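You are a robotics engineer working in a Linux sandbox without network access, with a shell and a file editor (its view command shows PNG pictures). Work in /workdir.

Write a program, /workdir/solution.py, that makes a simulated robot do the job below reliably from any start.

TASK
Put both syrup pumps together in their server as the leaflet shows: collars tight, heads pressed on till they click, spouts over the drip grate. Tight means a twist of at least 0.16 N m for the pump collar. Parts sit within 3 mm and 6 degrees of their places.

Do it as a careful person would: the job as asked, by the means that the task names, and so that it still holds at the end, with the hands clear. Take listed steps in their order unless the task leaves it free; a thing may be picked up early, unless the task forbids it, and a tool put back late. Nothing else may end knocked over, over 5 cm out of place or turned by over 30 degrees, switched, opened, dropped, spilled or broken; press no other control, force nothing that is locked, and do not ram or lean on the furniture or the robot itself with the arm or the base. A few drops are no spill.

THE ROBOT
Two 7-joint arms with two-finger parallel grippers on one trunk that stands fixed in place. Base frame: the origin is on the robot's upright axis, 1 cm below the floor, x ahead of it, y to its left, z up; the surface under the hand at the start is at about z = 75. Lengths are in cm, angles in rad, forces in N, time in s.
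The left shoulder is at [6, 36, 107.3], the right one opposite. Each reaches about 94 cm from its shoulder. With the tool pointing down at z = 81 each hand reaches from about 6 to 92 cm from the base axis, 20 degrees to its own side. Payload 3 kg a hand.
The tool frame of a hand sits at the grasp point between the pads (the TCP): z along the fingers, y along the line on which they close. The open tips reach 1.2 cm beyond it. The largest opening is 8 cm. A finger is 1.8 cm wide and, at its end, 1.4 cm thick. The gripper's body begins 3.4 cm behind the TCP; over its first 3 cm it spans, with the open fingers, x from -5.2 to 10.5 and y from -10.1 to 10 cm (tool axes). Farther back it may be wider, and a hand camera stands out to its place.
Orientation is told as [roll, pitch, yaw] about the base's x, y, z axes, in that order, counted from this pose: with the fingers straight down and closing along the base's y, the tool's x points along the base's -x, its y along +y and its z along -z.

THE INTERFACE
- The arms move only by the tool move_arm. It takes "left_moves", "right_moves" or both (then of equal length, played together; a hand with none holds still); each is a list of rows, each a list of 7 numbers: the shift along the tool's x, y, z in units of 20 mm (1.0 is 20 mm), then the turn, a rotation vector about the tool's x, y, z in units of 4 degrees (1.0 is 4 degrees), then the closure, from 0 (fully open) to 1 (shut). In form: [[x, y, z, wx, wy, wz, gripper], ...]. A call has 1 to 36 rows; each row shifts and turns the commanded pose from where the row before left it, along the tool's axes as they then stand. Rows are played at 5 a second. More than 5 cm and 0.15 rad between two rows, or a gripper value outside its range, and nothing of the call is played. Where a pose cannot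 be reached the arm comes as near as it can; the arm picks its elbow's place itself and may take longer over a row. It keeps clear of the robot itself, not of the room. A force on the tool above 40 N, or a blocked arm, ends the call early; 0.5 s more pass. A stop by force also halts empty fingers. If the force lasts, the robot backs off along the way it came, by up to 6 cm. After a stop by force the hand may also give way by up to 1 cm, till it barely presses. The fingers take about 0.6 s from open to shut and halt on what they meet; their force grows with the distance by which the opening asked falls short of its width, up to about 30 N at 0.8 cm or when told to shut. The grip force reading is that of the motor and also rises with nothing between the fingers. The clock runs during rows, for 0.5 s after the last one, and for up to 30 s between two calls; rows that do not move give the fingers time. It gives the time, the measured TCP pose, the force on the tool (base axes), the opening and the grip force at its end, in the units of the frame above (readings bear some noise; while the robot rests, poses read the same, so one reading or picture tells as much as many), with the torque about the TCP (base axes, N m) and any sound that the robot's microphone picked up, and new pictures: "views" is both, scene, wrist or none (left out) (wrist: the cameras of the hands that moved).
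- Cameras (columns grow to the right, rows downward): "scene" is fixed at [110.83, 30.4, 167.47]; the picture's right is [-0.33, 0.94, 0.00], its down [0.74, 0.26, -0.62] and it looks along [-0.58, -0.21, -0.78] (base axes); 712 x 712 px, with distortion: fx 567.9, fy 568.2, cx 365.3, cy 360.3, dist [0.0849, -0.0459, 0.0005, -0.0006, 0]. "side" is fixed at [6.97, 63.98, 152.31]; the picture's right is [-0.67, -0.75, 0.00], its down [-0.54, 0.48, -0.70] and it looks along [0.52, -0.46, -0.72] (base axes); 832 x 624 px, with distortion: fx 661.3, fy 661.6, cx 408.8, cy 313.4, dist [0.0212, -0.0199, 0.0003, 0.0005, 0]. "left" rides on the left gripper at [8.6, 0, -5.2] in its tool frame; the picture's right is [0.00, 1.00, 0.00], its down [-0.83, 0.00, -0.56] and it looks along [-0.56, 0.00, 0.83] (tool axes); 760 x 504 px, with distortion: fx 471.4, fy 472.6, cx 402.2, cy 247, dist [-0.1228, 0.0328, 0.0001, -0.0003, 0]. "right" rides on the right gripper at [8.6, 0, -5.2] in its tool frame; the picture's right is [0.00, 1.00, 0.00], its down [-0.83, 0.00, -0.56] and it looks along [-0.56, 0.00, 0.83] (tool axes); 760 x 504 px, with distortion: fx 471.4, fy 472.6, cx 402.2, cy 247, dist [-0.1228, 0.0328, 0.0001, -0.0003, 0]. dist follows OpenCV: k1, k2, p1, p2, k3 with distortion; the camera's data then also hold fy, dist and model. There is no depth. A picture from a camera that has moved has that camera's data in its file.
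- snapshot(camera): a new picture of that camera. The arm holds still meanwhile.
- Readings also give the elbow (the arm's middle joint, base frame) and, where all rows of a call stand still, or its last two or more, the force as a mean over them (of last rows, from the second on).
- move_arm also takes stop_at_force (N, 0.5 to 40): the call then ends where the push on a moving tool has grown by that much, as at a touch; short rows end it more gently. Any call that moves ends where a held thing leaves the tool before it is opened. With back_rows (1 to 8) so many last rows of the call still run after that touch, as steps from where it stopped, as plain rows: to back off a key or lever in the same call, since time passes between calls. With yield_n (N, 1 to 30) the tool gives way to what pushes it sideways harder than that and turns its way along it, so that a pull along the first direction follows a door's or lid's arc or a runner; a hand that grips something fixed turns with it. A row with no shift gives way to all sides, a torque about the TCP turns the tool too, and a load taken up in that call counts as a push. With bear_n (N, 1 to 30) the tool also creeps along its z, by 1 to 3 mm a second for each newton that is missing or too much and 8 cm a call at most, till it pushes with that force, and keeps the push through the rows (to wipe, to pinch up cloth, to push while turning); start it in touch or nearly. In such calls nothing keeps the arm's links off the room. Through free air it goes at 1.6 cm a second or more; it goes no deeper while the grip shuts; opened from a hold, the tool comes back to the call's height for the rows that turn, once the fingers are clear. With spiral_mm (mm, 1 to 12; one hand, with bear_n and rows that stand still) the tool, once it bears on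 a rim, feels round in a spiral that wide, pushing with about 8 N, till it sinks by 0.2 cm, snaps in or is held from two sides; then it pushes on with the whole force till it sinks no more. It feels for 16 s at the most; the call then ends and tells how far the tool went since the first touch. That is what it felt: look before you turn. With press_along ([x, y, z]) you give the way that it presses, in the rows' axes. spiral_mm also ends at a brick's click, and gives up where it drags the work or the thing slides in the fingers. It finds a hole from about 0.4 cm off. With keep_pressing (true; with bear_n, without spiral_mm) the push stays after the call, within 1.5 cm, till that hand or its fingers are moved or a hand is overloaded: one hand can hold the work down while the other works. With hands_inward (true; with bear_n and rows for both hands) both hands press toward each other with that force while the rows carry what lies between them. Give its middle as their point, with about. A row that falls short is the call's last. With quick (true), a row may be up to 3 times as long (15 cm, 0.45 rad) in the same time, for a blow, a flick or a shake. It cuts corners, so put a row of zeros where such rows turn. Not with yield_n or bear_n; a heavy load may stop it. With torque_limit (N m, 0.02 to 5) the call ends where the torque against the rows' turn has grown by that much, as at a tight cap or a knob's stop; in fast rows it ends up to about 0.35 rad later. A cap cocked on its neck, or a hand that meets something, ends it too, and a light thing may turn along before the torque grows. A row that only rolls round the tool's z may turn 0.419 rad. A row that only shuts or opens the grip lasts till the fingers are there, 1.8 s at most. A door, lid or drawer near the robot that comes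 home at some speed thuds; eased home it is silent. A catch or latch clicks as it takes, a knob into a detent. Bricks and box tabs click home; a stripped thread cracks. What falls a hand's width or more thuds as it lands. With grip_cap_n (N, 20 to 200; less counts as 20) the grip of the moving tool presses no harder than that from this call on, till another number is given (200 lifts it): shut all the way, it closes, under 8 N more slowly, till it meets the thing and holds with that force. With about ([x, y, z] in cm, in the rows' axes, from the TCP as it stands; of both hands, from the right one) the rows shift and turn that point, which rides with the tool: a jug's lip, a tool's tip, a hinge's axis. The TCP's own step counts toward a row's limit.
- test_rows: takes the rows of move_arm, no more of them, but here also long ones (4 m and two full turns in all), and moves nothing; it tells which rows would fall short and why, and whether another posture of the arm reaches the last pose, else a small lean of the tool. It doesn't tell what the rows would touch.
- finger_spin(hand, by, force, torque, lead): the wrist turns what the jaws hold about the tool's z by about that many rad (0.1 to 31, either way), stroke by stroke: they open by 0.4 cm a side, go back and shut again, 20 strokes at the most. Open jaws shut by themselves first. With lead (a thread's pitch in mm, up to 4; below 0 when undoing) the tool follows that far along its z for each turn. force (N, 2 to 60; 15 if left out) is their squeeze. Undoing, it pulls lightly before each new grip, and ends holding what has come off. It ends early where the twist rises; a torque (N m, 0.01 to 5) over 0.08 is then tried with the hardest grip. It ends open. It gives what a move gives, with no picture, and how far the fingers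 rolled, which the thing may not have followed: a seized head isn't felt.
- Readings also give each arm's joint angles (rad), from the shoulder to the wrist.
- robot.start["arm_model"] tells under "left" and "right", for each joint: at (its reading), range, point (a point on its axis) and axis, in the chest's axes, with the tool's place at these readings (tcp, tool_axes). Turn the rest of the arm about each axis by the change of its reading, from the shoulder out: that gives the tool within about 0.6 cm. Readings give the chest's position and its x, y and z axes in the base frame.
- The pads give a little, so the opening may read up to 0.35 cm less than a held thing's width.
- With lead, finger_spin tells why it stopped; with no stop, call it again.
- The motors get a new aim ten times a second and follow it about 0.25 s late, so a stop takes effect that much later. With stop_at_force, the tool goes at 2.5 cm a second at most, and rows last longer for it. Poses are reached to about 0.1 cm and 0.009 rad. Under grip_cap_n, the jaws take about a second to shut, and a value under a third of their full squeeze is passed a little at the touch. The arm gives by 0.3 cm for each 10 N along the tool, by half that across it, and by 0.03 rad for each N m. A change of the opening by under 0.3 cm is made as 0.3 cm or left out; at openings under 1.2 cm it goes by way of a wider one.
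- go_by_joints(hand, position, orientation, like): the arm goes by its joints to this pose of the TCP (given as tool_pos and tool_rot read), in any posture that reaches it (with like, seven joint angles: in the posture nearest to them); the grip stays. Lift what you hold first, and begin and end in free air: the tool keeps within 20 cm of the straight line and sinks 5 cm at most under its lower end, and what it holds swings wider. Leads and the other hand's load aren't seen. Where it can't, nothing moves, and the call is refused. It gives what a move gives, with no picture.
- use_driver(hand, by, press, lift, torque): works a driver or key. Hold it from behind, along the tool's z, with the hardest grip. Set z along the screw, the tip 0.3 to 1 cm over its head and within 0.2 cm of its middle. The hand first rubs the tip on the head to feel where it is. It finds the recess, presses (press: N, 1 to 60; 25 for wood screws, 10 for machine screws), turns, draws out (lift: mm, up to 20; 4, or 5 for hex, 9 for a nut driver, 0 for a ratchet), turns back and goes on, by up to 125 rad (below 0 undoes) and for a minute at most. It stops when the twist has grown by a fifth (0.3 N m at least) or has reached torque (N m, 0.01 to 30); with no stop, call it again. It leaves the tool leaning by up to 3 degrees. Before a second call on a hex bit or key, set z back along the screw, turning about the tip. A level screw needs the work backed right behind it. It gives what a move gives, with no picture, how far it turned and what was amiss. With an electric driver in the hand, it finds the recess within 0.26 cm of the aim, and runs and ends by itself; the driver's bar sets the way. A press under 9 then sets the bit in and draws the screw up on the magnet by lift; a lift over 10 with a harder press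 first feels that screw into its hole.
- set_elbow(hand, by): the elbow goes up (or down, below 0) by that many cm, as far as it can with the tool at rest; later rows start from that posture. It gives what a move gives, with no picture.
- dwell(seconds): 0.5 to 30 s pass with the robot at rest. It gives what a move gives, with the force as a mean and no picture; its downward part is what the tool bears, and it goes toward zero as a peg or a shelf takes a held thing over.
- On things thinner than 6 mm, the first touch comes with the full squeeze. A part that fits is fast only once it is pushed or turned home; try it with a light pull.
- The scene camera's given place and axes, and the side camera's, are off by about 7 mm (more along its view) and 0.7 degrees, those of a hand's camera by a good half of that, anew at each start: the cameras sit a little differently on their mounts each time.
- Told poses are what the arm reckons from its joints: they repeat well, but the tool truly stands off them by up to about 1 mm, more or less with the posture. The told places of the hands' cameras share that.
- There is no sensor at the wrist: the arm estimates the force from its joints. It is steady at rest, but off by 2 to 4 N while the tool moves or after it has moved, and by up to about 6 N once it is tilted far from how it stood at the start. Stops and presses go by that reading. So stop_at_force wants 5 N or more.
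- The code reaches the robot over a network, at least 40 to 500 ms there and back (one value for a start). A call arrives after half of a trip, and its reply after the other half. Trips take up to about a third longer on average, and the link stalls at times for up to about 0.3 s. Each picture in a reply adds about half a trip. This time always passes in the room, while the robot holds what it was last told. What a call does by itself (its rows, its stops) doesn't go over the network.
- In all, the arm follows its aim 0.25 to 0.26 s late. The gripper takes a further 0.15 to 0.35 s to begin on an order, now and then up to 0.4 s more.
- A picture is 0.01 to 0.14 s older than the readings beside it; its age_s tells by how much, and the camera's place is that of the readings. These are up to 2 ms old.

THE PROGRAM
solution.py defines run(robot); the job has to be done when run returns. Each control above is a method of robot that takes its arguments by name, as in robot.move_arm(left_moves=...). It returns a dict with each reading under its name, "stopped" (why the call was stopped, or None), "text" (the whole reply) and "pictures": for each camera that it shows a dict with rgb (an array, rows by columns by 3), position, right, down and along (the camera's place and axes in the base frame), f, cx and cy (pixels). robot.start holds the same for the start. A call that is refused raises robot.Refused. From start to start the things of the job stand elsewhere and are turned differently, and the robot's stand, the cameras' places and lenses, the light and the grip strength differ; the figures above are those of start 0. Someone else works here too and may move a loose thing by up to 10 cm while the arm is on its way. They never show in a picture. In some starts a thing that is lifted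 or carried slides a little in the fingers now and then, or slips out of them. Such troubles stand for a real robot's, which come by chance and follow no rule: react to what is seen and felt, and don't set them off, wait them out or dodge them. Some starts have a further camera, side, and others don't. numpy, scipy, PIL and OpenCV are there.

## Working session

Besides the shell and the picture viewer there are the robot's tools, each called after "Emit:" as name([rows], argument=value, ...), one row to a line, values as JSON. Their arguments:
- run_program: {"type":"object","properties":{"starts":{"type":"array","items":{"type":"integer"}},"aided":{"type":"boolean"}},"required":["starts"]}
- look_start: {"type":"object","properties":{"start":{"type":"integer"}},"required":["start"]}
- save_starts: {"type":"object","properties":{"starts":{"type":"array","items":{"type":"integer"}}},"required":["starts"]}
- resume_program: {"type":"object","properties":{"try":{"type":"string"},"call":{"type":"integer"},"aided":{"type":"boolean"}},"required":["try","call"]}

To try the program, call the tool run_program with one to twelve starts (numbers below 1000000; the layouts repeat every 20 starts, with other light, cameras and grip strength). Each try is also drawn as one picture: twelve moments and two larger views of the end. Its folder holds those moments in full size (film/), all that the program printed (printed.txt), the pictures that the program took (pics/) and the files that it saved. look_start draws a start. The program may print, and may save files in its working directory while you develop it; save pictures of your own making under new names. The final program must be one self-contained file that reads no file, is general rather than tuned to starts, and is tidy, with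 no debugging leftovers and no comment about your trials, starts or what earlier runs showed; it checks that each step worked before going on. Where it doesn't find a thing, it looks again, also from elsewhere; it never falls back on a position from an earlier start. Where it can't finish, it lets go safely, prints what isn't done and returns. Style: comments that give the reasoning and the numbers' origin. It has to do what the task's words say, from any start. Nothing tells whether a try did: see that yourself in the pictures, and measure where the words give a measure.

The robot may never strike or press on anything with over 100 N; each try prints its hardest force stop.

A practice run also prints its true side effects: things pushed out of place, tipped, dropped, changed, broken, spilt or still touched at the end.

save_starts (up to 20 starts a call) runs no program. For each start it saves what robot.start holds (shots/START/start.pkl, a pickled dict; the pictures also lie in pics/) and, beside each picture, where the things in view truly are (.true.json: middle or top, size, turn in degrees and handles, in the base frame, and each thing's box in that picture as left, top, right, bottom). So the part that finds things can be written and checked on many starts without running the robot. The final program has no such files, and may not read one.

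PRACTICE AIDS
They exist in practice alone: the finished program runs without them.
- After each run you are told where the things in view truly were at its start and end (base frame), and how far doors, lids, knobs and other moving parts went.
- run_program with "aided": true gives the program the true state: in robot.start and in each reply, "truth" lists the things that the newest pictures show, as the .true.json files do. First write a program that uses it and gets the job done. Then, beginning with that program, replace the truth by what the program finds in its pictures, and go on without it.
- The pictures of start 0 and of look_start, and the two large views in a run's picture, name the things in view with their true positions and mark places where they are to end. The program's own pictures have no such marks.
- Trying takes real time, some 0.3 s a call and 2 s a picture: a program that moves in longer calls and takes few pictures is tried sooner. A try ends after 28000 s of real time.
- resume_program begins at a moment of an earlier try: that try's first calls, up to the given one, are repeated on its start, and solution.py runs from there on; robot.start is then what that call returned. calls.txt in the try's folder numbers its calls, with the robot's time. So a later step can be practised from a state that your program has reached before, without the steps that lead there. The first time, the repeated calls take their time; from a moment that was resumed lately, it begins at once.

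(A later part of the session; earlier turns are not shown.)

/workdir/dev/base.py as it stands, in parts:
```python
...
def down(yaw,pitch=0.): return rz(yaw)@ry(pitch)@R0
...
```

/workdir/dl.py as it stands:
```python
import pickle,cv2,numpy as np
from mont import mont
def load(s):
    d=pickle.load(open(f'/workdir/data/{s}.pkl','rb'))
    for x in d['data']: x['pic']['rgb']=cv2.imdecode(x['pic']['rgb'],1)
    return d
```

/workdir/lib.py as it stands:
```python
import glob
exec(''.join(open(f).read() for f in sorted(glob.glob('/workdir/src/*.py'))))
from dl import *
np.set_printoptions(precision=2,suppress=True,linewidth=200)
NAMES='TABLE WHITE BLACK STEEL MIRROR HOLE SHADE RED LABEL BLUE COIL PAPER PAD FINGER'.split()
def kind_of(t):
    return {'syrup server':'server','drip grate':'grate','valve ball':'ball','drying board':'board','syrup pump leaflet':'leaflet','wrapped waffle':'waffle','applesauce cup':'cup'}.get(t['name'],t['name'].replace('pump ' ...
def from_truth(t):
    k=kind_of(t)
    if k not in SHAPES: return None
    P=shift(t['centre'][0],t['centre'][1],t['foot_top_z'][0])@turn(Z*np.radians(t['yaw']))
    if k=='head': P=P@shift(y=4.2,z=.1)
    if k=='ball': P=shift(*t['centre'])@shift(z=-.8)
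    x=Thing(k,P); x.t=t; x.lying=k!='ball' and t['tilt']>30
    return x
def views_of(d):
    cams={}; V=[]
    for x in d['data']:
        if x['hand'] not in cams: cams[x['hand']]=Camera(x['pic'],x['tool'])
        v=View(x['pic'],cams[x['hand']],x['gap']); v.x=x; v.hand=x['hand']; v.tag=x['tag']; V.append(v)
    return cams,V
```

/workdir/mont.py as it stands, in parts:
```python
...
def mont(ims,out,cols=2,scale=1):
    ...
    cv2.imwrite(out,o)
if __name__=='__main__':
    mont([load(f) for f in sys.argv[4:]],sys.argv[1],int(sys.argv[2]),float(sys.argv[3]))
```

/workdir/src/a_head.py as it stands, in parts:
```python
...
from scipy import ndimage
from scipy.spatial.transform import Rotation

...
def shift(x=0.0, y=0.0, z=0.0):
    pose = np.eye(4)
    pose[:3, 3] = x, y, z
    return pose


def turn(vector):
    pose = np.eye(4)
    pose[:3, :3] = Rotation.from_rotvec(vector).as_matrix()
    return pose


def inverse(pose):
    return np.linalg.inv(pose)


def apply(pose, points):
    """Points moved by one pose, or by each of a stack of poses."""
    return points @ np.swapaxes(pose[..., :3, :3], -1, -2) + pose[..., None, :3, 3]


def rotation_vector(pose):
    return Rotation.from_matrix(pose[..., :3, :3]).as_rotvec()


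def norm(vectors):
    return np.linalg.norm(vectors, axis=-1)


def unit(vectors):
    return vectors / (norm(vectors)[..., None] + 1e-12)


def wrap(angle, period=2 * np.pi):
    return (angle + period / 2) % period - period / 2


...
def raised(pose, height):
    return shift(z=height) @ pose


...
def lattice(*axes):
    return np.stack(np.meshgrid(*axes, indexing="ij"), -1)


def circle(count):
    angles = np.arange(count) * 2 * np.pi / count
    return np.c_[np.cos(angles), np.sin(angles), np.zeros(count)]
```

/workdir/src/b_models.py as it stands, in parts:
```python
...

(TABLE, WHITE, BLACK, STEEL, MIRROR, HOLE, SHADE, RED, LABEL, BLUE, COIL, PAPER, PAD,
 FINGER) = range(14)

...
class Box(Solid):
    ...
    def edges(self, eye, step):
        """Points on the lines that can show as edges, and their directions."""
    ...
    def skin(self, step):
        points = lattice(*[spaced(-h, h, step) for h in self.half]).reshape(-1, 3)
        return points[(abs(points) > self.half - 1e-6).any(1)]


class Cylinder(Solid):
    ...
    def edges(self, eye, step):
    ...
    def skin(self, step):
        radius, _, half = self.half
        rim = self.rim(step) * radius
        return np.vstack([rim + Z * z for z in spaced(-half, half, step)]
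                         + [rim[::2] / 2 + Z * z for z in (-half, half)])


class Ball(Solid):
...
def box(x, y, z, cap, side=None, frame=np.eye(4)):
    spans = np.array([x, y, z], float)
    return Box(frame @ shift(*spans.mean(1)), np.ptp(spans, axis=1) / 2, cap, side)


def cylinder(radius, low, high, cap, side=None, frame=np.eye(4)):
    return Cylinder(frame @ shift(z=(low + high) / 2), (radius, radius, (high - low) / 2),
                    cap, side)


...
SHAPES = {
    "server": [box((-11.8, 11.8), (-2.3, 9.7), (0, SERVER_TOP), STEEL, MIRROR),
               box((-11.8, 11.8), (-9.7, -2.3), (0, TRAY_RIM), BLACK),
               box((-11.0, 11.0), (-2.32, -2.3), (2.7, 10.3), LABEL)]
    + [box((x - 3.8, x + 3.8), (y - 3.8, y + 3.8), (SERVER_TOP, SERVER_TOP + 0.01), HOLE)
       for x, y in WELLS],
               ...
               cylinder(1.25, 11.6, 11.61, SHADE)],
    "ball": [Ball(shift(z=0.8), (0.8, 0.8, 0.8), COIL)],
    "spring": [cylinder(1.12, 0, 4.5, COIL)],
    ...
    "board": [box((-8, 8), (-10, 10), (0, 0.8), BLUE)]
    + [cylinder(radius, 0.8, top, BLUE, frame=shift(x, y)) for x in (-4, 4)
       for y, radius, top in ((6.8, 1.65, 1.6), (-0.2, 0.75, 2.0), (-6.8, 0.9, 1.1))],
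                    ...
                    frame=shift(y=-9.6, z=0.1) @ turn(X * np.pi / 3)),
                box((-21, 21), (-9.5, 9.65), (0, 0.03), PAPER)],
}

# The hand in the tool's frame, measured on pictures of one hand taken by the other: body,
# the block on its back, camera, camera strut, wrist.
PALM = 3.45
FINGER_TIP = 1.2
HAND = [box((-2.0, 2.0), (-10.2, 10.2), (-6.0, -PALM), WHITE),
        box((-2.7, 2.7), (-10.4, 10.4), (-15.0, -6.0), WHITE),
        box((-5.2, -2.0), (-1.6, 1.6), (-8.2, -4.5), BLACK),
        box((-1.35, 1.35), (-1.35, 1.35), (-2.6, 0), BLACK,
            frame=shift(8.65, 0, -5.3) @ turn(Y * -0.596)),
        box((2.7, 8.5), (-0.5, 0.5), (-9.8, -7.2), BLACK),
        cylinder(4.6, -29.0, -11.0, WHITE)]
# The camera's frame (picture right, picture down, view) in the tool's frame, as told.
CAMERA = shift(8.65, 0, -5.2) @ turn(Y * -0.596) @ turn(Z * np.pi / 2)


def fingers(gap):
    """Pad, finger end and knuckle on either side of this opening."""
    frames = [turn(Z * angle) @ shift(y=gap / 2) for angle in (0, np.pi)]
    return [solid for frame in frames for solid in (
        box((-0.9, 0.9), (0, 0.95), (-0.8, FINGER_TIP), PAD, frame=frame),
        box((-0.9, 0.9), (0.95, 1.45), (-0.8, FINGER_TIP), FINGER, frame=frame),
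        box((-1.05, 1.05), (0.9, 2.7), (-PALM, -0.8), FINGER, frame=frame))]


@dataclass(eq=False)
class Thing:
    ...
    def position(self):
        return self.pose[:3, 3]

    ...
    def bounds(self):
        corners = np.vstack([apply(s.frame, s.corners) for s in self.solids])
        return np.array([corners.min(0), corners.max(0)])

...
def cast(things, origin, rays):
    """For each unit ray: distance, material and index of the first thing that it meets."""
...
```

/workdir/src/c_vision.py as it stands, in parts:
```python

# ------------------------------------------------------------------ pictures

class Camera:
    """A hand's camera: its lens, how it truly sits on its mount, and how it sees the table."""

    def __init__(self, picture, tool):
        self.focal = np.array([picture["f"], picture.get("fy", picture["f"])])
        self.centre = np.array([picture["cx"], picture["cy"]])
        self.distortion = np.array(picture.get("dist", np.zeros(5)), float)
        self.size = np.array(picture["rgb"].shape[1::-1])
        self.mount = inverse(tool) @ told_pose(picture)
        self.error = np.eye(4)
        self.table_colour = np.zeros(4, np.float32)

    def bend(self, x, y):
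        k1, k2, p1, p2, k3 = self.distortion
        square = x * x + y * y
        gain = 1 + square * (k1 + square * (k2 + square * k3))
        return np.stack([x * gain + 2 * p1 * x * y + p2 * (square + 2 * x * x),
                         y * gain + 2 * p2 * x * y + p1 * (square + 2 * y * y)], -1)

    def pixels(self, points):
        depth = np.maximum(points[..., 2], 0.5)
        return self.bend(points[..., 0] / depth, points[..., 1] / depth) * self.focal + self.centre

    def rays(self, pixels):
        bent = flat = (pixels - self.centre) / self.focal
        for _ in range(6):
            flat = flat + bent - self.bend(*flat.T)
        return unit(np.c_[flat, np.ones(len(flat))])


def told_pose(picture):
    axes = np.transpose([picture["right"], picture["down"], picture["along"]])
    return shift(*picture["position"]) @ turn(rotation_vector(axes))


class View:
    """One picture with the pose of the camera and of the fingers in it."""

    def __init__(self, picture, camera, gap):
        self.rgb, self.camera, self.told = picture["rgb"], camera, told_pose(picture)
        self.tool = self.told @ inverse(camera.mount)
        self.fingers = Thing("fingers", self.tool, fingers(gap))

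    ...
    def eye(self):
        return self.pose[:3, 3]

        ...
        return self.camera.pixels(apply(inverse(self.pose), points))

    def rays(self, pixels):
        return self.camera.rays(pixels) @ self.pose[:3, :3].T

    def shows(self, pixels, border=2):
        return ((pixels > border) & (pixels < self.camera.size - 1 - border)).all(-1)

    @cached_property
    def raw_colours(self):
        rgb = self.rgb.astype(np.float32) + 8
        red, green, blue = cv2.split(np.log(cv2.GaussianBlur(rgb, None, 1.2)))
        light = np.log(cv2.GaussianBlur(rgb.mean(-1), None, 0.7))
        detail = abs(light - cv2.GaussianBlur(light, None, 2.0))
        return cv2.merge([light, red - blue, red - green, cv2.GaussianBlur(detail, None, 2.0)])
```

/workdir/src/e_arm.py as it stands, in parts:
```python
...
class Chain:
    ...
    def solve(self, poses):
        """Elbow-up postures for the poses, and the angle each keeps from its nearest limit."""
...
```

View /workdir/v/a.png

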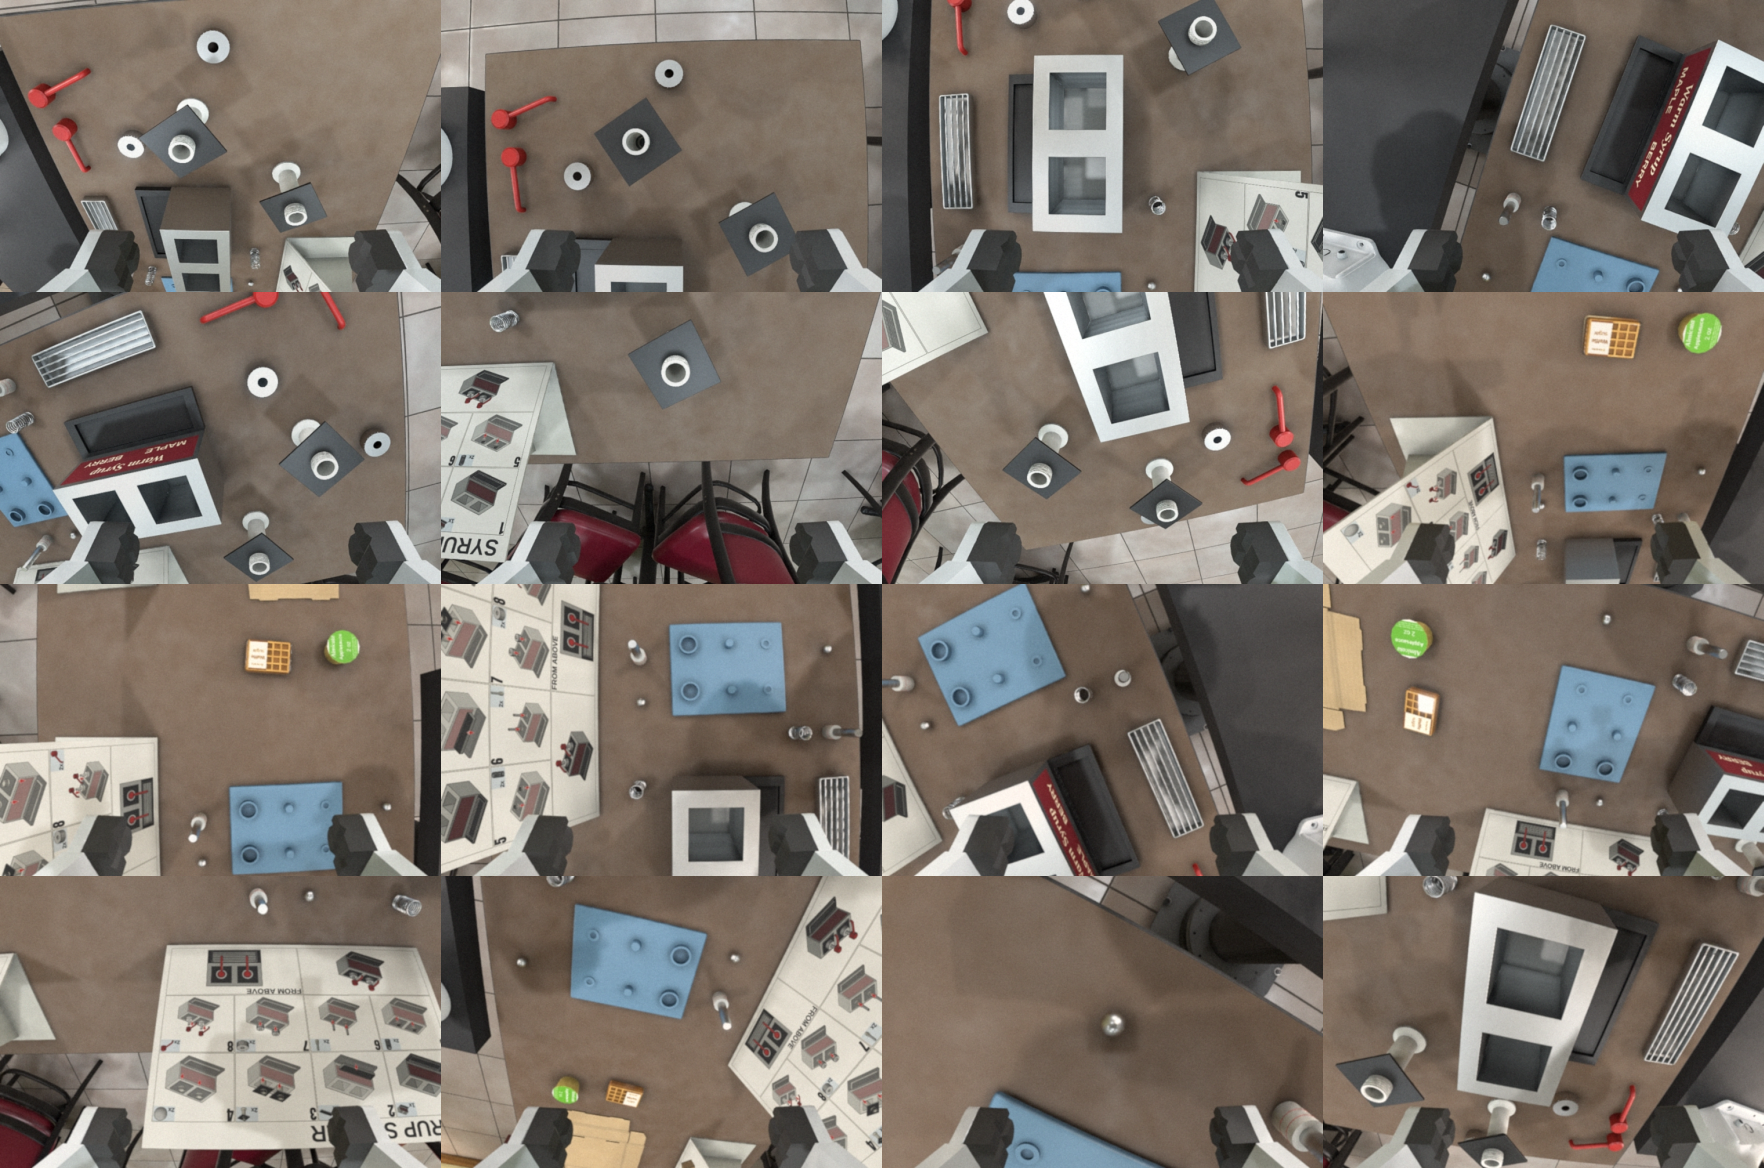

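```bash
cd /workdir && python3 - <<'E'
s=open('src/b_models.py').read()
s=s.replace('''(TABLE, WHITE, BLACK, STEEL, MIRROR, HOLE, SHADE, RED, LABEL, BLUE, COIL, PAPER, PAD,
 FINGER) = range(14)''','''(TABLE, WHITE, BLACK, STEEL, MIRROR, HOLE, SHADE, RED, LABEL, BLUE, COIL, PAPER, FOOD,
 ROBOT) = range(14)''')
s=s.replace('''    "ball": [Ball(shift(z=0.8), (0.8, 0.8, 0.8), COIL)],''','''    # Of the 1.6 cm ball only the part that mirrors the ceiling stands out. By the law of
    # reflection that looks like a ball of 0.7 times its size, 0.37 radii above its middle.
    "ball": [Ball(shift(z=1.09), (0.56, 0.56, 0.56), STEEL)],''')
s=s.replace('''                box((-21, 21), (-9.5, 9.65), (0, 0.03), PAPER)],
''','''                box((-21, 21), (-9.5, 9.65), (0, 0.03), PAPER)],
    "waffle": [box((-4.1, 4.1), (-2.75, 2.75), (0, 2.2), FOOD),
               box((0.2, 3.7), (-2.3, 2.3), (2.2, 2.21), PAPER)],
    "cup": [cylinder(2.7, 0, 3.4, FOOD)],
''')
s=s.replace('''-PALM), WHITE)''','''-PALM), ROBOT)''').replace("-6.0), WHITE)","-6.0), ROBOT)").replace("-4.5), BLACK)","-4.5), ROBOT)").replace("(-2.6, 0), BLACK","(-2.6, 0), ROBOT").replace("-7.2), BLACK)","-7.2), ROBOT)").replace("-11.0), WHITE)","-11.0), ROBOT)")
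i=s.index('def fingers'); j=s.index('@dataclass')
s=s[:i]+'''def fingers(gap, margin=0.0):
    """The finger's end and its knuckle on either side of this opening."""
    frames = [turn(Z * angle) @ shift(y=gap / 2) for angle in (0, np.pi)]
    return [Box(solid.frame, solid.half + margin, ROBOT) for frame in frames for solid in (
        box((-0.9, 0.9), (0, 1.45), (-0.8, FINGER_TIP), ROBOT, frame=frame),
        box((-1.05, 1.05), (0.9, 2.7), (-PALM, -0.8), ROBOT, frame=frame))]


'''+s[j:]
s=s.replace("CAMERA = shift(8.65, 0, -5.2) @ turn(Y * -0.596)","CAMERA = shift(8.68, 0, -5.2) @ turn(Y * -0.597)")
s+='''

def lying(kind, tilt):
    """The part tipped about its x axis and set down on the ground, its middle over the origin."""
    tipped = Thing(kind, turn(X * tilt))
    lowest = apply(tipped.pose, skin(tipped.solids, 0.2))[:, 2].min()
    return shift(*-tipped.middle[:2], -lowest) @ tipped.pose


# The ways a thing can rest, each with the turn about the vertical after which it looks the
# same (0 for a round thing). The tilts follow from the widths of the two ends.
UPRIGHT = np.eye(4)
RESTS = {kind: [(UPRIGHT, 2 * np.pi)] for kind in SHAPES} | {
    "grate": [(UPRIGHT, np.pi)],
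    "barrel": [(UPRIGHT, np.pi / 2), (lying("barrel", 1.39), 2 * np.pi)],
    "ball": [(UPRIGHT, 0)],
    "spring": [(UPRIGHT, 0), (lying("spring", np.pi / 2), np.pi)],
    "plunger": [(UPRIGHT, 0), (lying("plunger", 1.655), 2 * np.pi)],
    "collar": [(UPRIGHT, 0)],
    "cup": [(UPRIGHT, 0)],
}
'''
open('src/b_models.py','w').write(s)

s=open('src/c_vision.py').read()
s=s.replace('''# ------------------------------------------------------------------ pictures

''','''# ------------------------------------------------------------------ pictures

# A pixel is described by four logarithmic figures, each less that of the table in the same
# camera, so that exposure and colour cast drop out: light, warmth (red over blue), redness
# (red over green, beyond what goes with the warmth) and fine detail. Anything grey is 0.24
# cooler than the brown table. The ranges hold nine tenths of each material's pixels.
ANY = (-9, 9)
GREY, PLAIN = (-0.31, -0.16), (-0.04, 0.04)
LOOKS = {
    TABLE: ((-0.8, 0.2), (-0.05, 0.14), PLAIN, ANY),
    WHITE: ((0.0, 9), (-0.3, -0.09), PLAIN, ANY),
    BLACK: ((-9, -0.05), GREY, PLAIN, ANY),
    STEEL: ((0.1, 9), GREY, PLAIN, ANY),
    MIRROR: ((-0.8, 0.7), (-0.5, 0.12), PLAIN, ANY),
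    HOLE: ((-9, 0.0), (-0.35, -0.1), PLAIN, ANY),
    SHADE: ((-9, 0.15), (-0.3, -0.1), PLAIN, ANY),
    RED: (ANY, (0.25, 9), (0.2, 9), ANY),
    LABEL: (ANY, (0.0, 9), (0.1, 9), ANY),
    BLUE: (ANY, (-0.8, -0.53), (-0.08, 0.04), ANY),
    COIL: (ANY, (-0.42, -0.12), PLAIN, (0.06, 9)),
    PAPER: ((0.15, 9), (-0.25, -0.12), PLAIN, ANY),
    FOOD: (ANY, ANY, (-9, -0.12), ANY),
    ROBOT: (ANY, ANY, ANY, ANY),
}
LOOK_LOW, LOOK_HIGH = np.array([LOOKS[key] for key in sorted(LOOKS)], np.float32).transpose(2, 0, 1)
LOOK_SPREAD = np.array([0.17, 0.045, 0.05, 0.02], np.float32)


def looks_like(colours, material):
    """From 1 inside the material's ranges to 0 far outside them."""
    excess = np.maximum(LOOK_LOW[material] - colours, colours - LOOK_HIGH[material])
    excess = np.maximum(excess, 0) / LOOK_SPREAD
    return np.exp(-0.5 * np.einsum("...i,...i", excess, excess))


def sample(image, pixels):
    return cv2.remap(image, pixels.astype(np.float32), None, cv2.INTER_LINEAR,
                     borderMode=cv2.BORDER_REPLICATE)


''')
s=s.replace("fingers(gap))","fingers(gap, 0.2))")
s=s[:s.index("    @cached_property\n    def raw_colours")]+'''    @cached_property
    def raw_colours(self):
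        rgb = self.rgb.astype(np.float32) + 8  # keeps the grain of black pixels small
        red, green, blue = cv2.split(np.log(cv2.GaussianBlur(rgb, None, 1.2)))
        light = np.log(cv2.GaussianBlur(rgb.mean(-1), None, 0.7))
        detail = cv2.GaussianBlur(abs(light - cv2.GaussianBlur(light, None, 2.0)), None, 2.0)
        return cv2.merge([light, red - blue, red - green - 0.55 * (red - blue), detail])

    def colours(self, pixels):
        return sample(self.raw_colours, pixels) - self.camera.table_colour


class Outline:
    """The edges that a thing should show in one view, and the steps in the picture near them."""

    def __init__(self, thing, view, world, reach):
        self.thing, self.view = thing, view
        step = max(norm(thing.middle - view.eye) / 110, thing.radius / 30)
        points, ahead = [], []
        for solid in thing.solids:
            frame = thing.pose @ solid.frame
            local, directions = solid.edges(apply(inverse(frame), view.eye)[0], step)
            points.append(apply(frame, local))
            ahead.append(apply(frame, local + 0.01 * directions))
        points, ahead = np.vstack(points), np.vstack(ahead)
        shown = view.shows(view.pixels(points), 6)
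        points, pixels = points[shown], view.pixels(points[shown])
        normals = unit(view.pixels(ahead[shown]) - pixels)[:, ::-1] * (1, -1)
        rays = np.vstack([unit(points - view.eye), view.rays(pixels - 0.4 * normals),
                          view.rays(pixels + 0.4 * normals)])
        depth, material, _ = (found.reshape(3, -1)
                              for found in cast([*world, view.fingers], view.eye, rays))
        real = ((depth[0] > norm(points - view.eye) - 0.1) & (material[1] != material[2])
                & (material != ROBOT).all(0))
        self.points, self.pixels, self.normals = points[real], pixels[real], normals[real]
        self.sides = material[1:, real]
        if real.any():
            # Pixels across the edge for each cm that its point moves along x, y and z.
            moved = view.pixels(self.points[:, None] + 0.01 * np.eye(3)) - self.pixels[:, None]
            self.rates = np.einsum("nij,nj->ni", moved, self.normals) / 0.01
            self.scale = norm(self.rates)
            self.find_steps(int(reach * self.scale.max()) + 6)

    def find_steps(self, length):
        """Weighs each step across the edge by its height and by the colours on its two sides."""
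        offsets = np.arange(-length, length + 1)
        colours = self.view.colours(self.pixels[:, None] + offsets[:, None] * self.normals[:, None])
        light = np.exp(colours[..., 0])
        # In units of what the table's own mottling gives from one pixel to the next.
        slope = np.hypot(np.gradient(light, axis=1) / light.mean(1, keepdims=True) / 0.008,
                         norm(np.gradient(colours[..., 1:3], axis=1)) / 0.006)
        before, peak, after = slope[:, 2:-4], slope[:, 3:-3], slope[:, 4:-2]
        fits = (looks_like(colours[:, :-6], self.sides[0][:, None])
                * looks_like(colours[:, 6:], self.sides[1][:, None]))
        self.weights = (((peak > before) & (peak >= after)) * peak ** 2 / (peak ** 2 + 16)
                        * (0.1 + 0.9 * fits))
        self.offsets = offsets[3:-3] + np.clip(
            (after - before) / (2 * abs(2 * peak - before - after) + 1e-6), -0.5, 0.5)

    def match(self, moved, window):
        """Where each edge point is drawn to, how firmly, and the width of its window in pixels."""
        width = np.maximum(window * self.scale, 1.0)
        pull = self.weights * np.exp(-0.5 * ((self.offsets - moved[:, None]) / width[:, None]) ** 2)
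        share = pull ** 2 + 1e-12
        return (share * self.offsets).sum(1) / share.sum(1), pull.max(1), width

    def rates_about(self, centre, axes):
        """The edges' movement for shifts along, and turns about, these axes through the centre."""
        return np.c_[self.rates @ axes, np.cross(self.points - centre, self.rates) @ axes]


# How far a pose may be off before the fit, as shifts along and turns about x, y and z.
ON_THE_TABLE = (0.5, 0.5, 0, 0, 0, 0.1)
ON_THE_MOUNT = (0.4, 0.4, 0.4, 0.007, 0.007, 0.007)


class Scene:
    """What is known of the table and of the things on it."""

    def __init__(self):
        self.table = 74.2  # a first guess from the robot's description; calibrate() measures it
        self.border = None
        self.things = []

    def all(self, kind):
        return [thing for thing in self.things if thing.kind == kind]

    def without(self, *things):
        return [thing for thing in self.things if thing not in things]

    def ground(self, points):
        """The height of table or drying board under the points."""
        height = np.full(points.shape[:-1], self.table)
        for board in self.all("board"):
            plate = board.solids[0].half
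            local = (points[..., :2] - board.position[:2]) @ board.pose[:2, :2]
            height = height + 2 * plate[2] * (abs(local) < plate[:2]).all(-1)
        return height

    def inside_border(self, points):
        """How far the points lie inside the table's edge."""
        return -(points[..., :2] @ self.border[:, :2].T + self.border[:, 2]).max(-1)

    def find_table(self, views):
        """Takes the table's colour from the middle of the work area, and its edge from that."""
        cells = lattice(np.arange(5.0, 125), np.arange(-85.0, 85), [self.table])[:, :, 0]
        middle = (abs(cells[..., :2] - (55, 0)) < (18, 50)).all(-1)
        pixels = {view: view.pixels(cells) for view in views}
        for camera in {view.camera for view in views}:
            camera.table_colour += np.median(np.vstack(
                [view.colours(pixels[view])[view.shows(pixels[view]) & middle]
                 for view in views if view.camera is camera]), 0)
        seen = sum(view.shows(pixels[view]) for view in views)
        brown = sum(view.shows(pixels[view]) * looks_like(view.colours(pixels[view]), TABLE)
                    for view in views)
        patches = ndimage.label(ndimage.binary_opening(brown > 0.65 * seen + 0.2))[0]
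        bare = patches == 1 + np.bincount(patches.ravel())[1:].argmax()
        self.border = ConvexHull(cells[bare][:, :2]).equations

    def fit(self, things, views, reach, freedom=ON_THE_TABLE, axes=np.eye(3), calibrate=False):
        """Moves the things, from up to `reach` off, until their edges lie on the pictures' edges.

        With calibrate, the cameras' mounts and the table's height are fitted along with them.
        Returns the share of the expected edges that the pictures bear out.
        """
        world = self.without(*things) + things
        cameras = list({view.camera: None for view in views}) if calibrate else []
        block = {owner: slice(6 * k, 6 * k + 6) for k, owner in enumerate(things + cameras)}
        count = 6 * len(block) + 1
        for span in (reach, reach / 3):
            outlines = [Outline(thing, view, world, span) for thing in things for view in views
                        if view.may_show(thing)]
            rates = {line: np.zeros((len(line.points), count))
                     for line in outlines if len(line.points)}
            if not rates:
                return 0.0
            for line, rate in rates.items():
                view = line.view
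                rate[:, block[line.thing]] = line.rates_about(line.thing.middle, axes) * freedom
                if calibrate:
                    rate[:, block[view.camera]] = (-line.rates_about(view.eye, view.pose[:3, :3])
                                                   * ON_THE_MOUNT)
                    rate[:, -1] = line.rates[:, 2]
            change = np.zeros(count)
            for window in np.geomspace(span * 0.7, max(span / 8, 0.04), 7):
                normal, drive, support = np.eye(count), np.zeros(count), []
                for line, rate in rates.items():
                    target, firmness, width = line.match(rate @ change, window)
                    weighted = rate.T * firmness / width ** 2
                    normal += weighted @ rate
                    drive += weighted @ target
                    support.extend(firmness)
                change = np.linalg.solve(normal, drive)
            for thing in things:
                move, spin = (change[block[thing]] * freedom).reshape(2, 3) @ axes.T
                thing.pose = (shift(*thing.middle + move) @ turn(spin) @ shift(*-thing.middle)
                              @ raised(thing.pose, change[-1]))
            for camera in cameras:
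                move, spin = (change[block[camera]] * ON_THE_MOUNT).reshape(2, 3)
                camera.error = camera.error @ shift(*move) @ turn(spin)
            self.table += change[-1]
        return sum(support) / (len(support) + 3)


class Search:
    """Looks for things in what the known things leave unexplained in a set of views."""

    STRIDE = 2

    def __init__(self, scene, views, centre, half):
        self.scene, self.views, self.centre, self.half = scene, views, centre, half
        self.rays, self.colours, self.depth, self.explained = {}, {}, {}, {}
        for view in views:
            pixels, rays = view.camera.grid
            rays = self.rays[view] = rays @ view.pose[:3, :3].T
            self.colours[view] = view.colours(pixels)
            self.depth[view] = np.full(pixels.shape[:2], 999, np.float32)
            reach = (scene.table - view.eye[2]) / np.minimum(rays[:, 2:], -1e-3)
            beyond = scene.inside_border(view.eye + rays * reach) < -1
            self.explained[view] = np.maximum(looks_like(self.colours[view], TABLE),
                                              beyond.reshape(pixels.shape[:2]))
            self.explain([*scene.things, view.fingers], view)

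    def explain(self, things, view):
        depth, material, _ = (found.reshape(self.depth[view].shape) for found in cast(
            [thing for thing in things if view.may_show(thing)], view.eye, self.rays[view]))
        nearer = depth < self.depth[view]
        self.depth[view][nearer] = depth[nearer]
        # Only on the plain board can a further thing be told from the known one's own pattern.
        self.explained[view][nearer] = looks_like(
            self.colours[view][nearer], np.where(material[nearer] == BLUE, BLUE, ROBOT))

    @staticmethod
    def template(thing):
        """Surface points, with their materials, as often as they show from above."""
        random = np.random.default_rng(0)
        aims = apply(thing.pose, random.uniform(*thing.bounds, (1500, 3)))
        rays = unit(np.c_[random.uniform(-0.6, 0.6, (1500, 2)), -np.ones(1500)])
        depth, material, _ = cast([thing], aims - 60 * rays, rays)
        hits = np.flatnonzero(np.isfinite(depth))[:160]
        return aims[hits] + (depth[hits, None] - 60) * rays[hits], material[hits]

    def evidence(self, points, material, gains):
        """How much better the material explains what the views show at these points."""
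        total, seen = 0.0, 0.3
        for view in self.views:
            if (view, material) not in gains:
                gain = looks_like(self.colours[view], material) - self.explained[view]
                gains[view, material] = cv2.merge([gain, self.depth[view]])
            pixels = view.pixels(points)
            gain, depth = cv2.split(sample(gains[view, material], pixels / self.STRIDE))
            visible = view.shows(pixels) & (depth > norm(points - view.eye))
            total, seen = total + gain * visible, seen + visible
        return total / seen

    def candidates(self, model, period, count):
        """The best places and turns for a thing that rests as the model does."""
        step = max(0.4, model.radius / 13)
        cells = lattice(*[np.arange(c - h, c + h, step) for c, h in zip(self.centre, self.half)])
        ground = self.scene.ground(cells)
        points, materials = self.template(model)
        keys = list(zip(np.rint(points[:, 2] / (2.5 * step) - 0.01) * 2.5 * step, materials))
        margin, gains = int(norm(points[:, :2]).max() / step) + 1, {}
        layers = {(level, material): np.pad(self.evidence(
            np.dstack([cells, ground + level]), material, gains), margin)
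            for level, material in set(keys)}
        poses = [turn(Z * yaw) for yaw in np.arange(0, period + 1e-6, 1.5 / margin)]
        scores = np.zeros((len(poses), *ground.shape), np.float32)
        for score, pose in zip(scores, poses):
            corners = np.rint(apply(pose, points)[:, :2] / step).astype(int) + margin
            for (i, j), key in zip(corners, keys):
                score += layers[key][i:i + score.shape[0], j:j + score.shape[1]] / len(keys)
        best = scores.max(0)
        peaks = np.argwhere((best == ndimage.maximum_filter(best, 7)) & (best > 0.1))
        for i, j in sorted(peaks, key=lambda peak: -best[tuple(peak)])[:count]:
            pose = shift(*cells[i, j], ground[i, j]) @ poses[scores[:, i, j].argmax()]
            yield best[i, j], Thing(model.kind, pose @ model.pose, model.solids)

    def find(self, kind, count, reach=0.6, solids=None):
        """Adds up to `count` things of this kind to the scene, and returns them."""
        rated = [(score, self.scene.fit([thing], self.views, reach), thing)
                 for rest, period in RESTS[kind]
                 for score, thing in self.candidates(Thing(kind, rest, solids), period, count + 2)]
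        self.rated = rated
        found = []
        for score, support, thing in sorted(rated, key=lambda entry: -entry[0] * entry[1]):
            if len(found) < count and all(norm(thing.middle - other.middle) > 1.5 for other in found):
                found.append(thing)
        self.scene.things += found
        for view in self.views:
            self.explain(found, view)
        return found
'''
s=s.replace('''    @cached_property
    def raw_colours''','''    def may_show(self, thing):
        x, y, z = apply(inverse(self.pose), thing.middle)[0]
        # The picture spans about 45 degrees to either side and 32 degrees up and down.
        return max(abs(x) - z, abs(y) - 0.62 * z) < 1.2 * thing.radius

    @cached_property
    def raw_colours''')
s=s.replace('''        return unit(np.c_[flat, np.ones(len(flat))])
''','''        return unit(np.c_[flat, np.ones(len(flat))])

    @cached_property
    def grid(self):
        """Every second pixel, as a picture, and their rays."""
        pixels = lattice(*[np.arange(0, n, Search.STRIDE) for n in self.size]).swapaxes(0, 1)
        return pixels, self.rays(pixels.reshape(-1, 2))
''')
open('src/c_vision.py','w').write(s)
s=open('src/a_head.py').read()
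s=s.replace("from scipy.spatial.transform","from scipy.spatial import ConvexHull\nfrom scipy.spatial.transform")
open('src/a_head.py','w').write(s)
E
sed -i 's/PAPER PAD FINGER/PAPER FOOD ROBOT/' lib.py
cat >> lib.py <<'E'
def truth_of(V):
    seen={}
    for v in V:
        for t in v.x['truth']: seen[t['name'],tuple(np.round(t['centre']))]=t
    return [x for x in map(from_truth,seen.values()) if x]
def err(th,T):
    c=[t for t in T if t.kind==th.kind]
    if not c: return np.full(3,99.),99,None
    f=lambda t:(apply(th.pose,Z*th.bounds[1,2]/2)[0]-t.t['centre']) if t.lying else th.position-t.position
    t=min(c,key=lambda t:norm(f(t))); per=RESTS[th.kind][0][1]
    a=np.degrees(wrap(np.arctan2(th.pose[1,0],th.pose[0,0])-np.radians(t.t['yaw']),per)) if per and not t.lying else 0
    if t.lying!=(th.pose[2,2]<.7): a=90
    return f(t),a,t
def draw(v,things,world=None,crop=None,size=None):
    k=3; im=cv2.resize(v.rgb[...,::-1].copy(),None,fx=k,fy=k,interpolation=cv2.INTER_CUBIC)
    for t in things:
        if not v.may_show(t): continue
        o=Outline(t,v,world or things,.3)
        if not len(o.points): continue
        w=o.match(np.zeros(len(o.points)),.04)[1]
        for p,x in zip(o.pixels,w): cv2.circle(im,tuple(np.rint((p+.5)*k-.5).astype(int).tolist()),2 if crop is not None else 4,(0,255,0) if x>.3 else (0,0,255),-1)
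    if crop is not None:
        c=(v.pixels(crop.middle)[0]+.5)*k; r=int(max(crop.radius*1.25,2)*470/norm(crop.middle-v.eye)*k)
        im=cv2.resize(cv2.getRectSubPix(im,(2*r,2*r),tuple(c.tolist())),(size,size),interpolation=cv2.INTER_AREA)
    return im
E
cat > t3.py <<'E'
from lib import *
import sys,time
def survey(V,verbose=False):
    T=truth_of(V); sc=Scene(); sc.find_table(V)
    def find(S,k,n,reach):
        t0=time.time(); f=S.find(k,n,reach); out=[]
        for s,u,th in sorted(S.rated,key=lambda e:-e[0]*e[1])[:n+2]:
            e,a,_=err(th,T); ok=norm(e[:2])<1.5 and abs(a)<20
            out.append(f"{'*' if ok else ' '}{s:.2f}x{u:.2f}"+('L' if th.pose[2,2]<.7 else ''))
        bad=any(norm(err(th,T)[0][:2])>1.5 or abs(err(th,T)[1])>20 for th in f)
        if verbose or bad: print('  ',k,'BAD' if bad else '',*out,f'{time.time()-t0:.1f}s')
    S=Search(sc,V,(62,0),(45,70))
    for k,n in(('board',1),('server',1),('grate',1),('barrel',2),('head',2)): find(S,k,n,1.5)
    for r in(1.5,.5): u=sc.fit(sc.things,V,r,calibrate=True)
    S=Search(sc,V,(62,0),(45,70))
    for k,n in(('leaflet',1),('cup',1),('waffle',1),('collar',2),('plunger',2),('spring',2),('ball',2)): find(S,k,n,3 if k=='leaflet' else .6)
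    return sc,T,u
if __name__=='__main__':
  for s in map(int,sys.argv[1:]):
    d=load(s); cams,V=views_of(d); V=[v for v in V if v.tag=='survey']; t0=time.time()
    sc,T,u=survey(V,len(sys.argv)==2)
    print(s,f'{time.time()-t0:.0f}s table',round(sc.table,2),[float(t.position[2]) for t in T if t.kind=='server'],round(u,2),*[np.r_[c.error[:3,3],np.degrees(rotation_vector(c.error))] for c in cams.values()])
    if len(sys.argv)==2:
        for t in sc.things: print(t.kind,*[np.round(x,2) for x in err(t,T)[:2]],end='; ')
        mont([draw(v,sc.things) for v in V[1:13]],'v/a.png',3,.26)
E
OMP_NUM_THREADS=1 python3 t3.py 13
```

```text
   board BAD  0.81x0.31 0.4s
   server  *0.66x0.23  0.46x0.09  0.48x0.06 0.8s
   grate BAD  0.88x0.09  0.87x0.06  0.87x0.06 0.4s
   barrel  *0.58x0.25 *0.59x0.21  0.61x0.07L  0.51x0.06 1.6s
   head BAD *0.53x0.35  0.52x0.21  0.12x0.18 1.2s
   leaflet BAD  0.62x0.42 0.3s
   cup  *0.82x0.28  0.46x0.13  0.30x0.09 0.5s
   waffle  *0.41x0.21  0.44x0.06  0.36x0.05 1.3s
   collar BAD  0.83x0.16  0.82x0.15  0.83x0.09  0.82x0.08 0.6s
   plunger BAD  0.91x0.27L  0.90x0.18L  0.79x0.20  0.86x0.10 2.5s
   spring  *0.51x0.70 *0.53x0.65  0.87x0.35L  0.55x0.43L 1.4s
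   ball BAD  0.91x0.16  0.91x0.16  0.91x0.15  0.91x0.00 0.3s
13 14s table 74.46 [74.6] 0.65 [-0.3   0.06  0.44  0.57 -0.74  0.23] [ 0.24 -0.19 -0.33  0.13 -0.2   0.49]
board [-0.04 -0.03 -0.14] 179.7; server [ 0.03 -0.02 -0.14] -0.35; grate [ 52.01 -24.33  -0.14] 87.34; barrel [ 0.02  0.03 -0.14] 0.07; barrel [-0.03  0.03 -0.14] 0.09; head [-0.02  0.11 -0.14] 0.34; head [-0.02 -0.02 -0.14] -98.44; leaflet [ 0.14 -0.09 -0.14] 179.81; cup [-0.09 -0.2  -0.14] 0; waffle [-0.4   0.07 -0.14] -1.23; collar [-12.17 -17.82  -0.14] 0; collar [-12.15 -20.25  -0.14] 0; plunger [ 17.05 -42.43   1.29] 90; plunger [-2.52 16.82  1.29] 90; spring [-0.1  -0.01 -0.14] 0; spring [-0.04 -0.03 -0.14] 0; ball [-24.88  47.65  -0.14] 0; ball [ 14.29 -49.65  -0.14] 0; 
```

```bash
cd /workdir && python3 - <<'E'
s=open('src/c_vision.py').read()
i=s.index("        best = scores.max(0)"); j=s.index("    def find(self, kind")
s=s[:i]+'''        peaks = np.argwhere((scores == ndimage.maximum_filter(scores, 7, mode="wrap"))
                            & (scores > 0.1))
        for k, i, j in sorted(peaks, key=lambda peak: -scores[tuple(peak)])[:count]:
            pose = shift(*cells[i, j], ground[i, j]) @ poses[k] @ model.pose
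            yield scores[k, i, j], Thing(model.kind, pose, model.solids)

'''+s[j:]
s=s.replace('''    BLUE: (ANY, (-0.8, -0.53), (-0.08, 0.04), ANY),
''','''    BLUE: (ANY, (-0.8, -0.53), (-0.08, 0.04), ANY),
    PEG: ((-9, 0.1), (-0.9, -0.53), (-0.08, 0.04), (0.03, 9)),
''').replace("np.where(material[nearer] == BLUE, BLUE, ROBOT)","np.where(np.isin(material[nearer], (BLUE, PEG)), BLUE, ROBOT)")
open('src/c_vision.py','w').write(s)
s=open('src/b_models.py').read()
s=s.replace("BLUE, COIL, PAPER, FOOD,\n ROBOT) = range(14)","BLUE, PEG, COIL, PAPER, FOOD,\n ROBOT) = range(15)").replace("cylinder(radius, 0.8, top, BLUE, frame=shift(x, y))","cylinder(radius, 0.8, top, BLUE, PEG, shift(x, y))")
open('src/b_models.py','w').write(s)
s=open('t3.py').read()
s=s.replace("(('board',1),('server',1),('grate',1)","(('board',1),('leaflet',1),('server',1),('grate',1)").replace("find(S,k,n,1.5)","find(S,k,n,3 if k=='leaflet' else 1.5)").replace("(('leaflet',1),('cup',1)","(('cup',1)").replace("sc.fit(sc.things,V","sc.fit([t for t in sc.things if t.kind!='leaflet'],V")
open('t3.py','w').write(s)
E
OMP_NUM_THREADS=1 python3 t3.py 13
```

```text
   board  *0.80x0.29  0.81x0.28  0.70x0.04 0.6s
   leaflet  *0.57x0.31  0.70x0.19  0.30x0.03 0.4s
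   server  *0.66x0.23  0.40x0.10  0.37x0.08 0.8s
   grate  *0.69x0.33  0.82x0.15  0.27x0.20 0.4s
   barrel  *0.58x0.25 *0.59x0.21  0.59x0.09L  0.61x0.07L 1.6s
   head  *0.53x0.35 *0.38x0.39  0.52x0.21  0.50x0.18 1.4s
   cup  *0.82x0.29  0.45x0.13  0.30x0.08 0.5s
   waffle BAD  0.44x0.06  0.44x0.05  0.44x0.03 1.3s
   collar  *0.80x0.74 *0.73x0.78  0.82x0.11  0.59x0.09 0.7s
   plunger  *0.59x0.70 *0.51x0.71  0.87x0.16L  0.90x0.12L 2.9s
   spring  *0.51x0.70 *0.53x0.65  0.57x0.11L  0.42x0.12 1.3s
   ball BAD  0.91x0.19  0.90x0.16  0.91x0.15  0.90x0.01 0.3s
13 15s table 74.49 [74.6] 0.73 [-0.31  0.07  0.42  0.58 -0.74  0.23] [ 0.23 -0.15 -0.33  0.19 -0.19  0.51]
board [-0.03 -0.03 -0.11] -0.32; leaflet [ 0.17  0.4  -0.4 ] -0.05; server [ 0.03 -0.03 -0.11] -0.34; grate [-0.01 -0.02 -0.11] 0.41; barrel [ 0.02  0.03 -0.11] 0.08; barrel [-0.03  0.03 -0.11] 0.09; head [-0.03  0.08 -0.11] 0.35; head [-0.07 -0.01 -0.11] -0.06; cup [-0.08 -0.19 -0.11] 0; waffle [ 32.21 -16.58  -0.11] 5.72; collar [ 0.01  0.05 -0.11] 0; collar [-0.04  0.05 -0.11] 0; plunger [-0.04 -0.   -0.11] 0; plunger [-0.03 -0.   -0.11] 0; spring [-0.1  -0.01 -0.11] 0; spring [-0.04 -0.05 -0.11] 0; ball [  8.04 -50.74  -0.11] 0; ball [ 10.75 -49.61  -0.11] 0; 
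```

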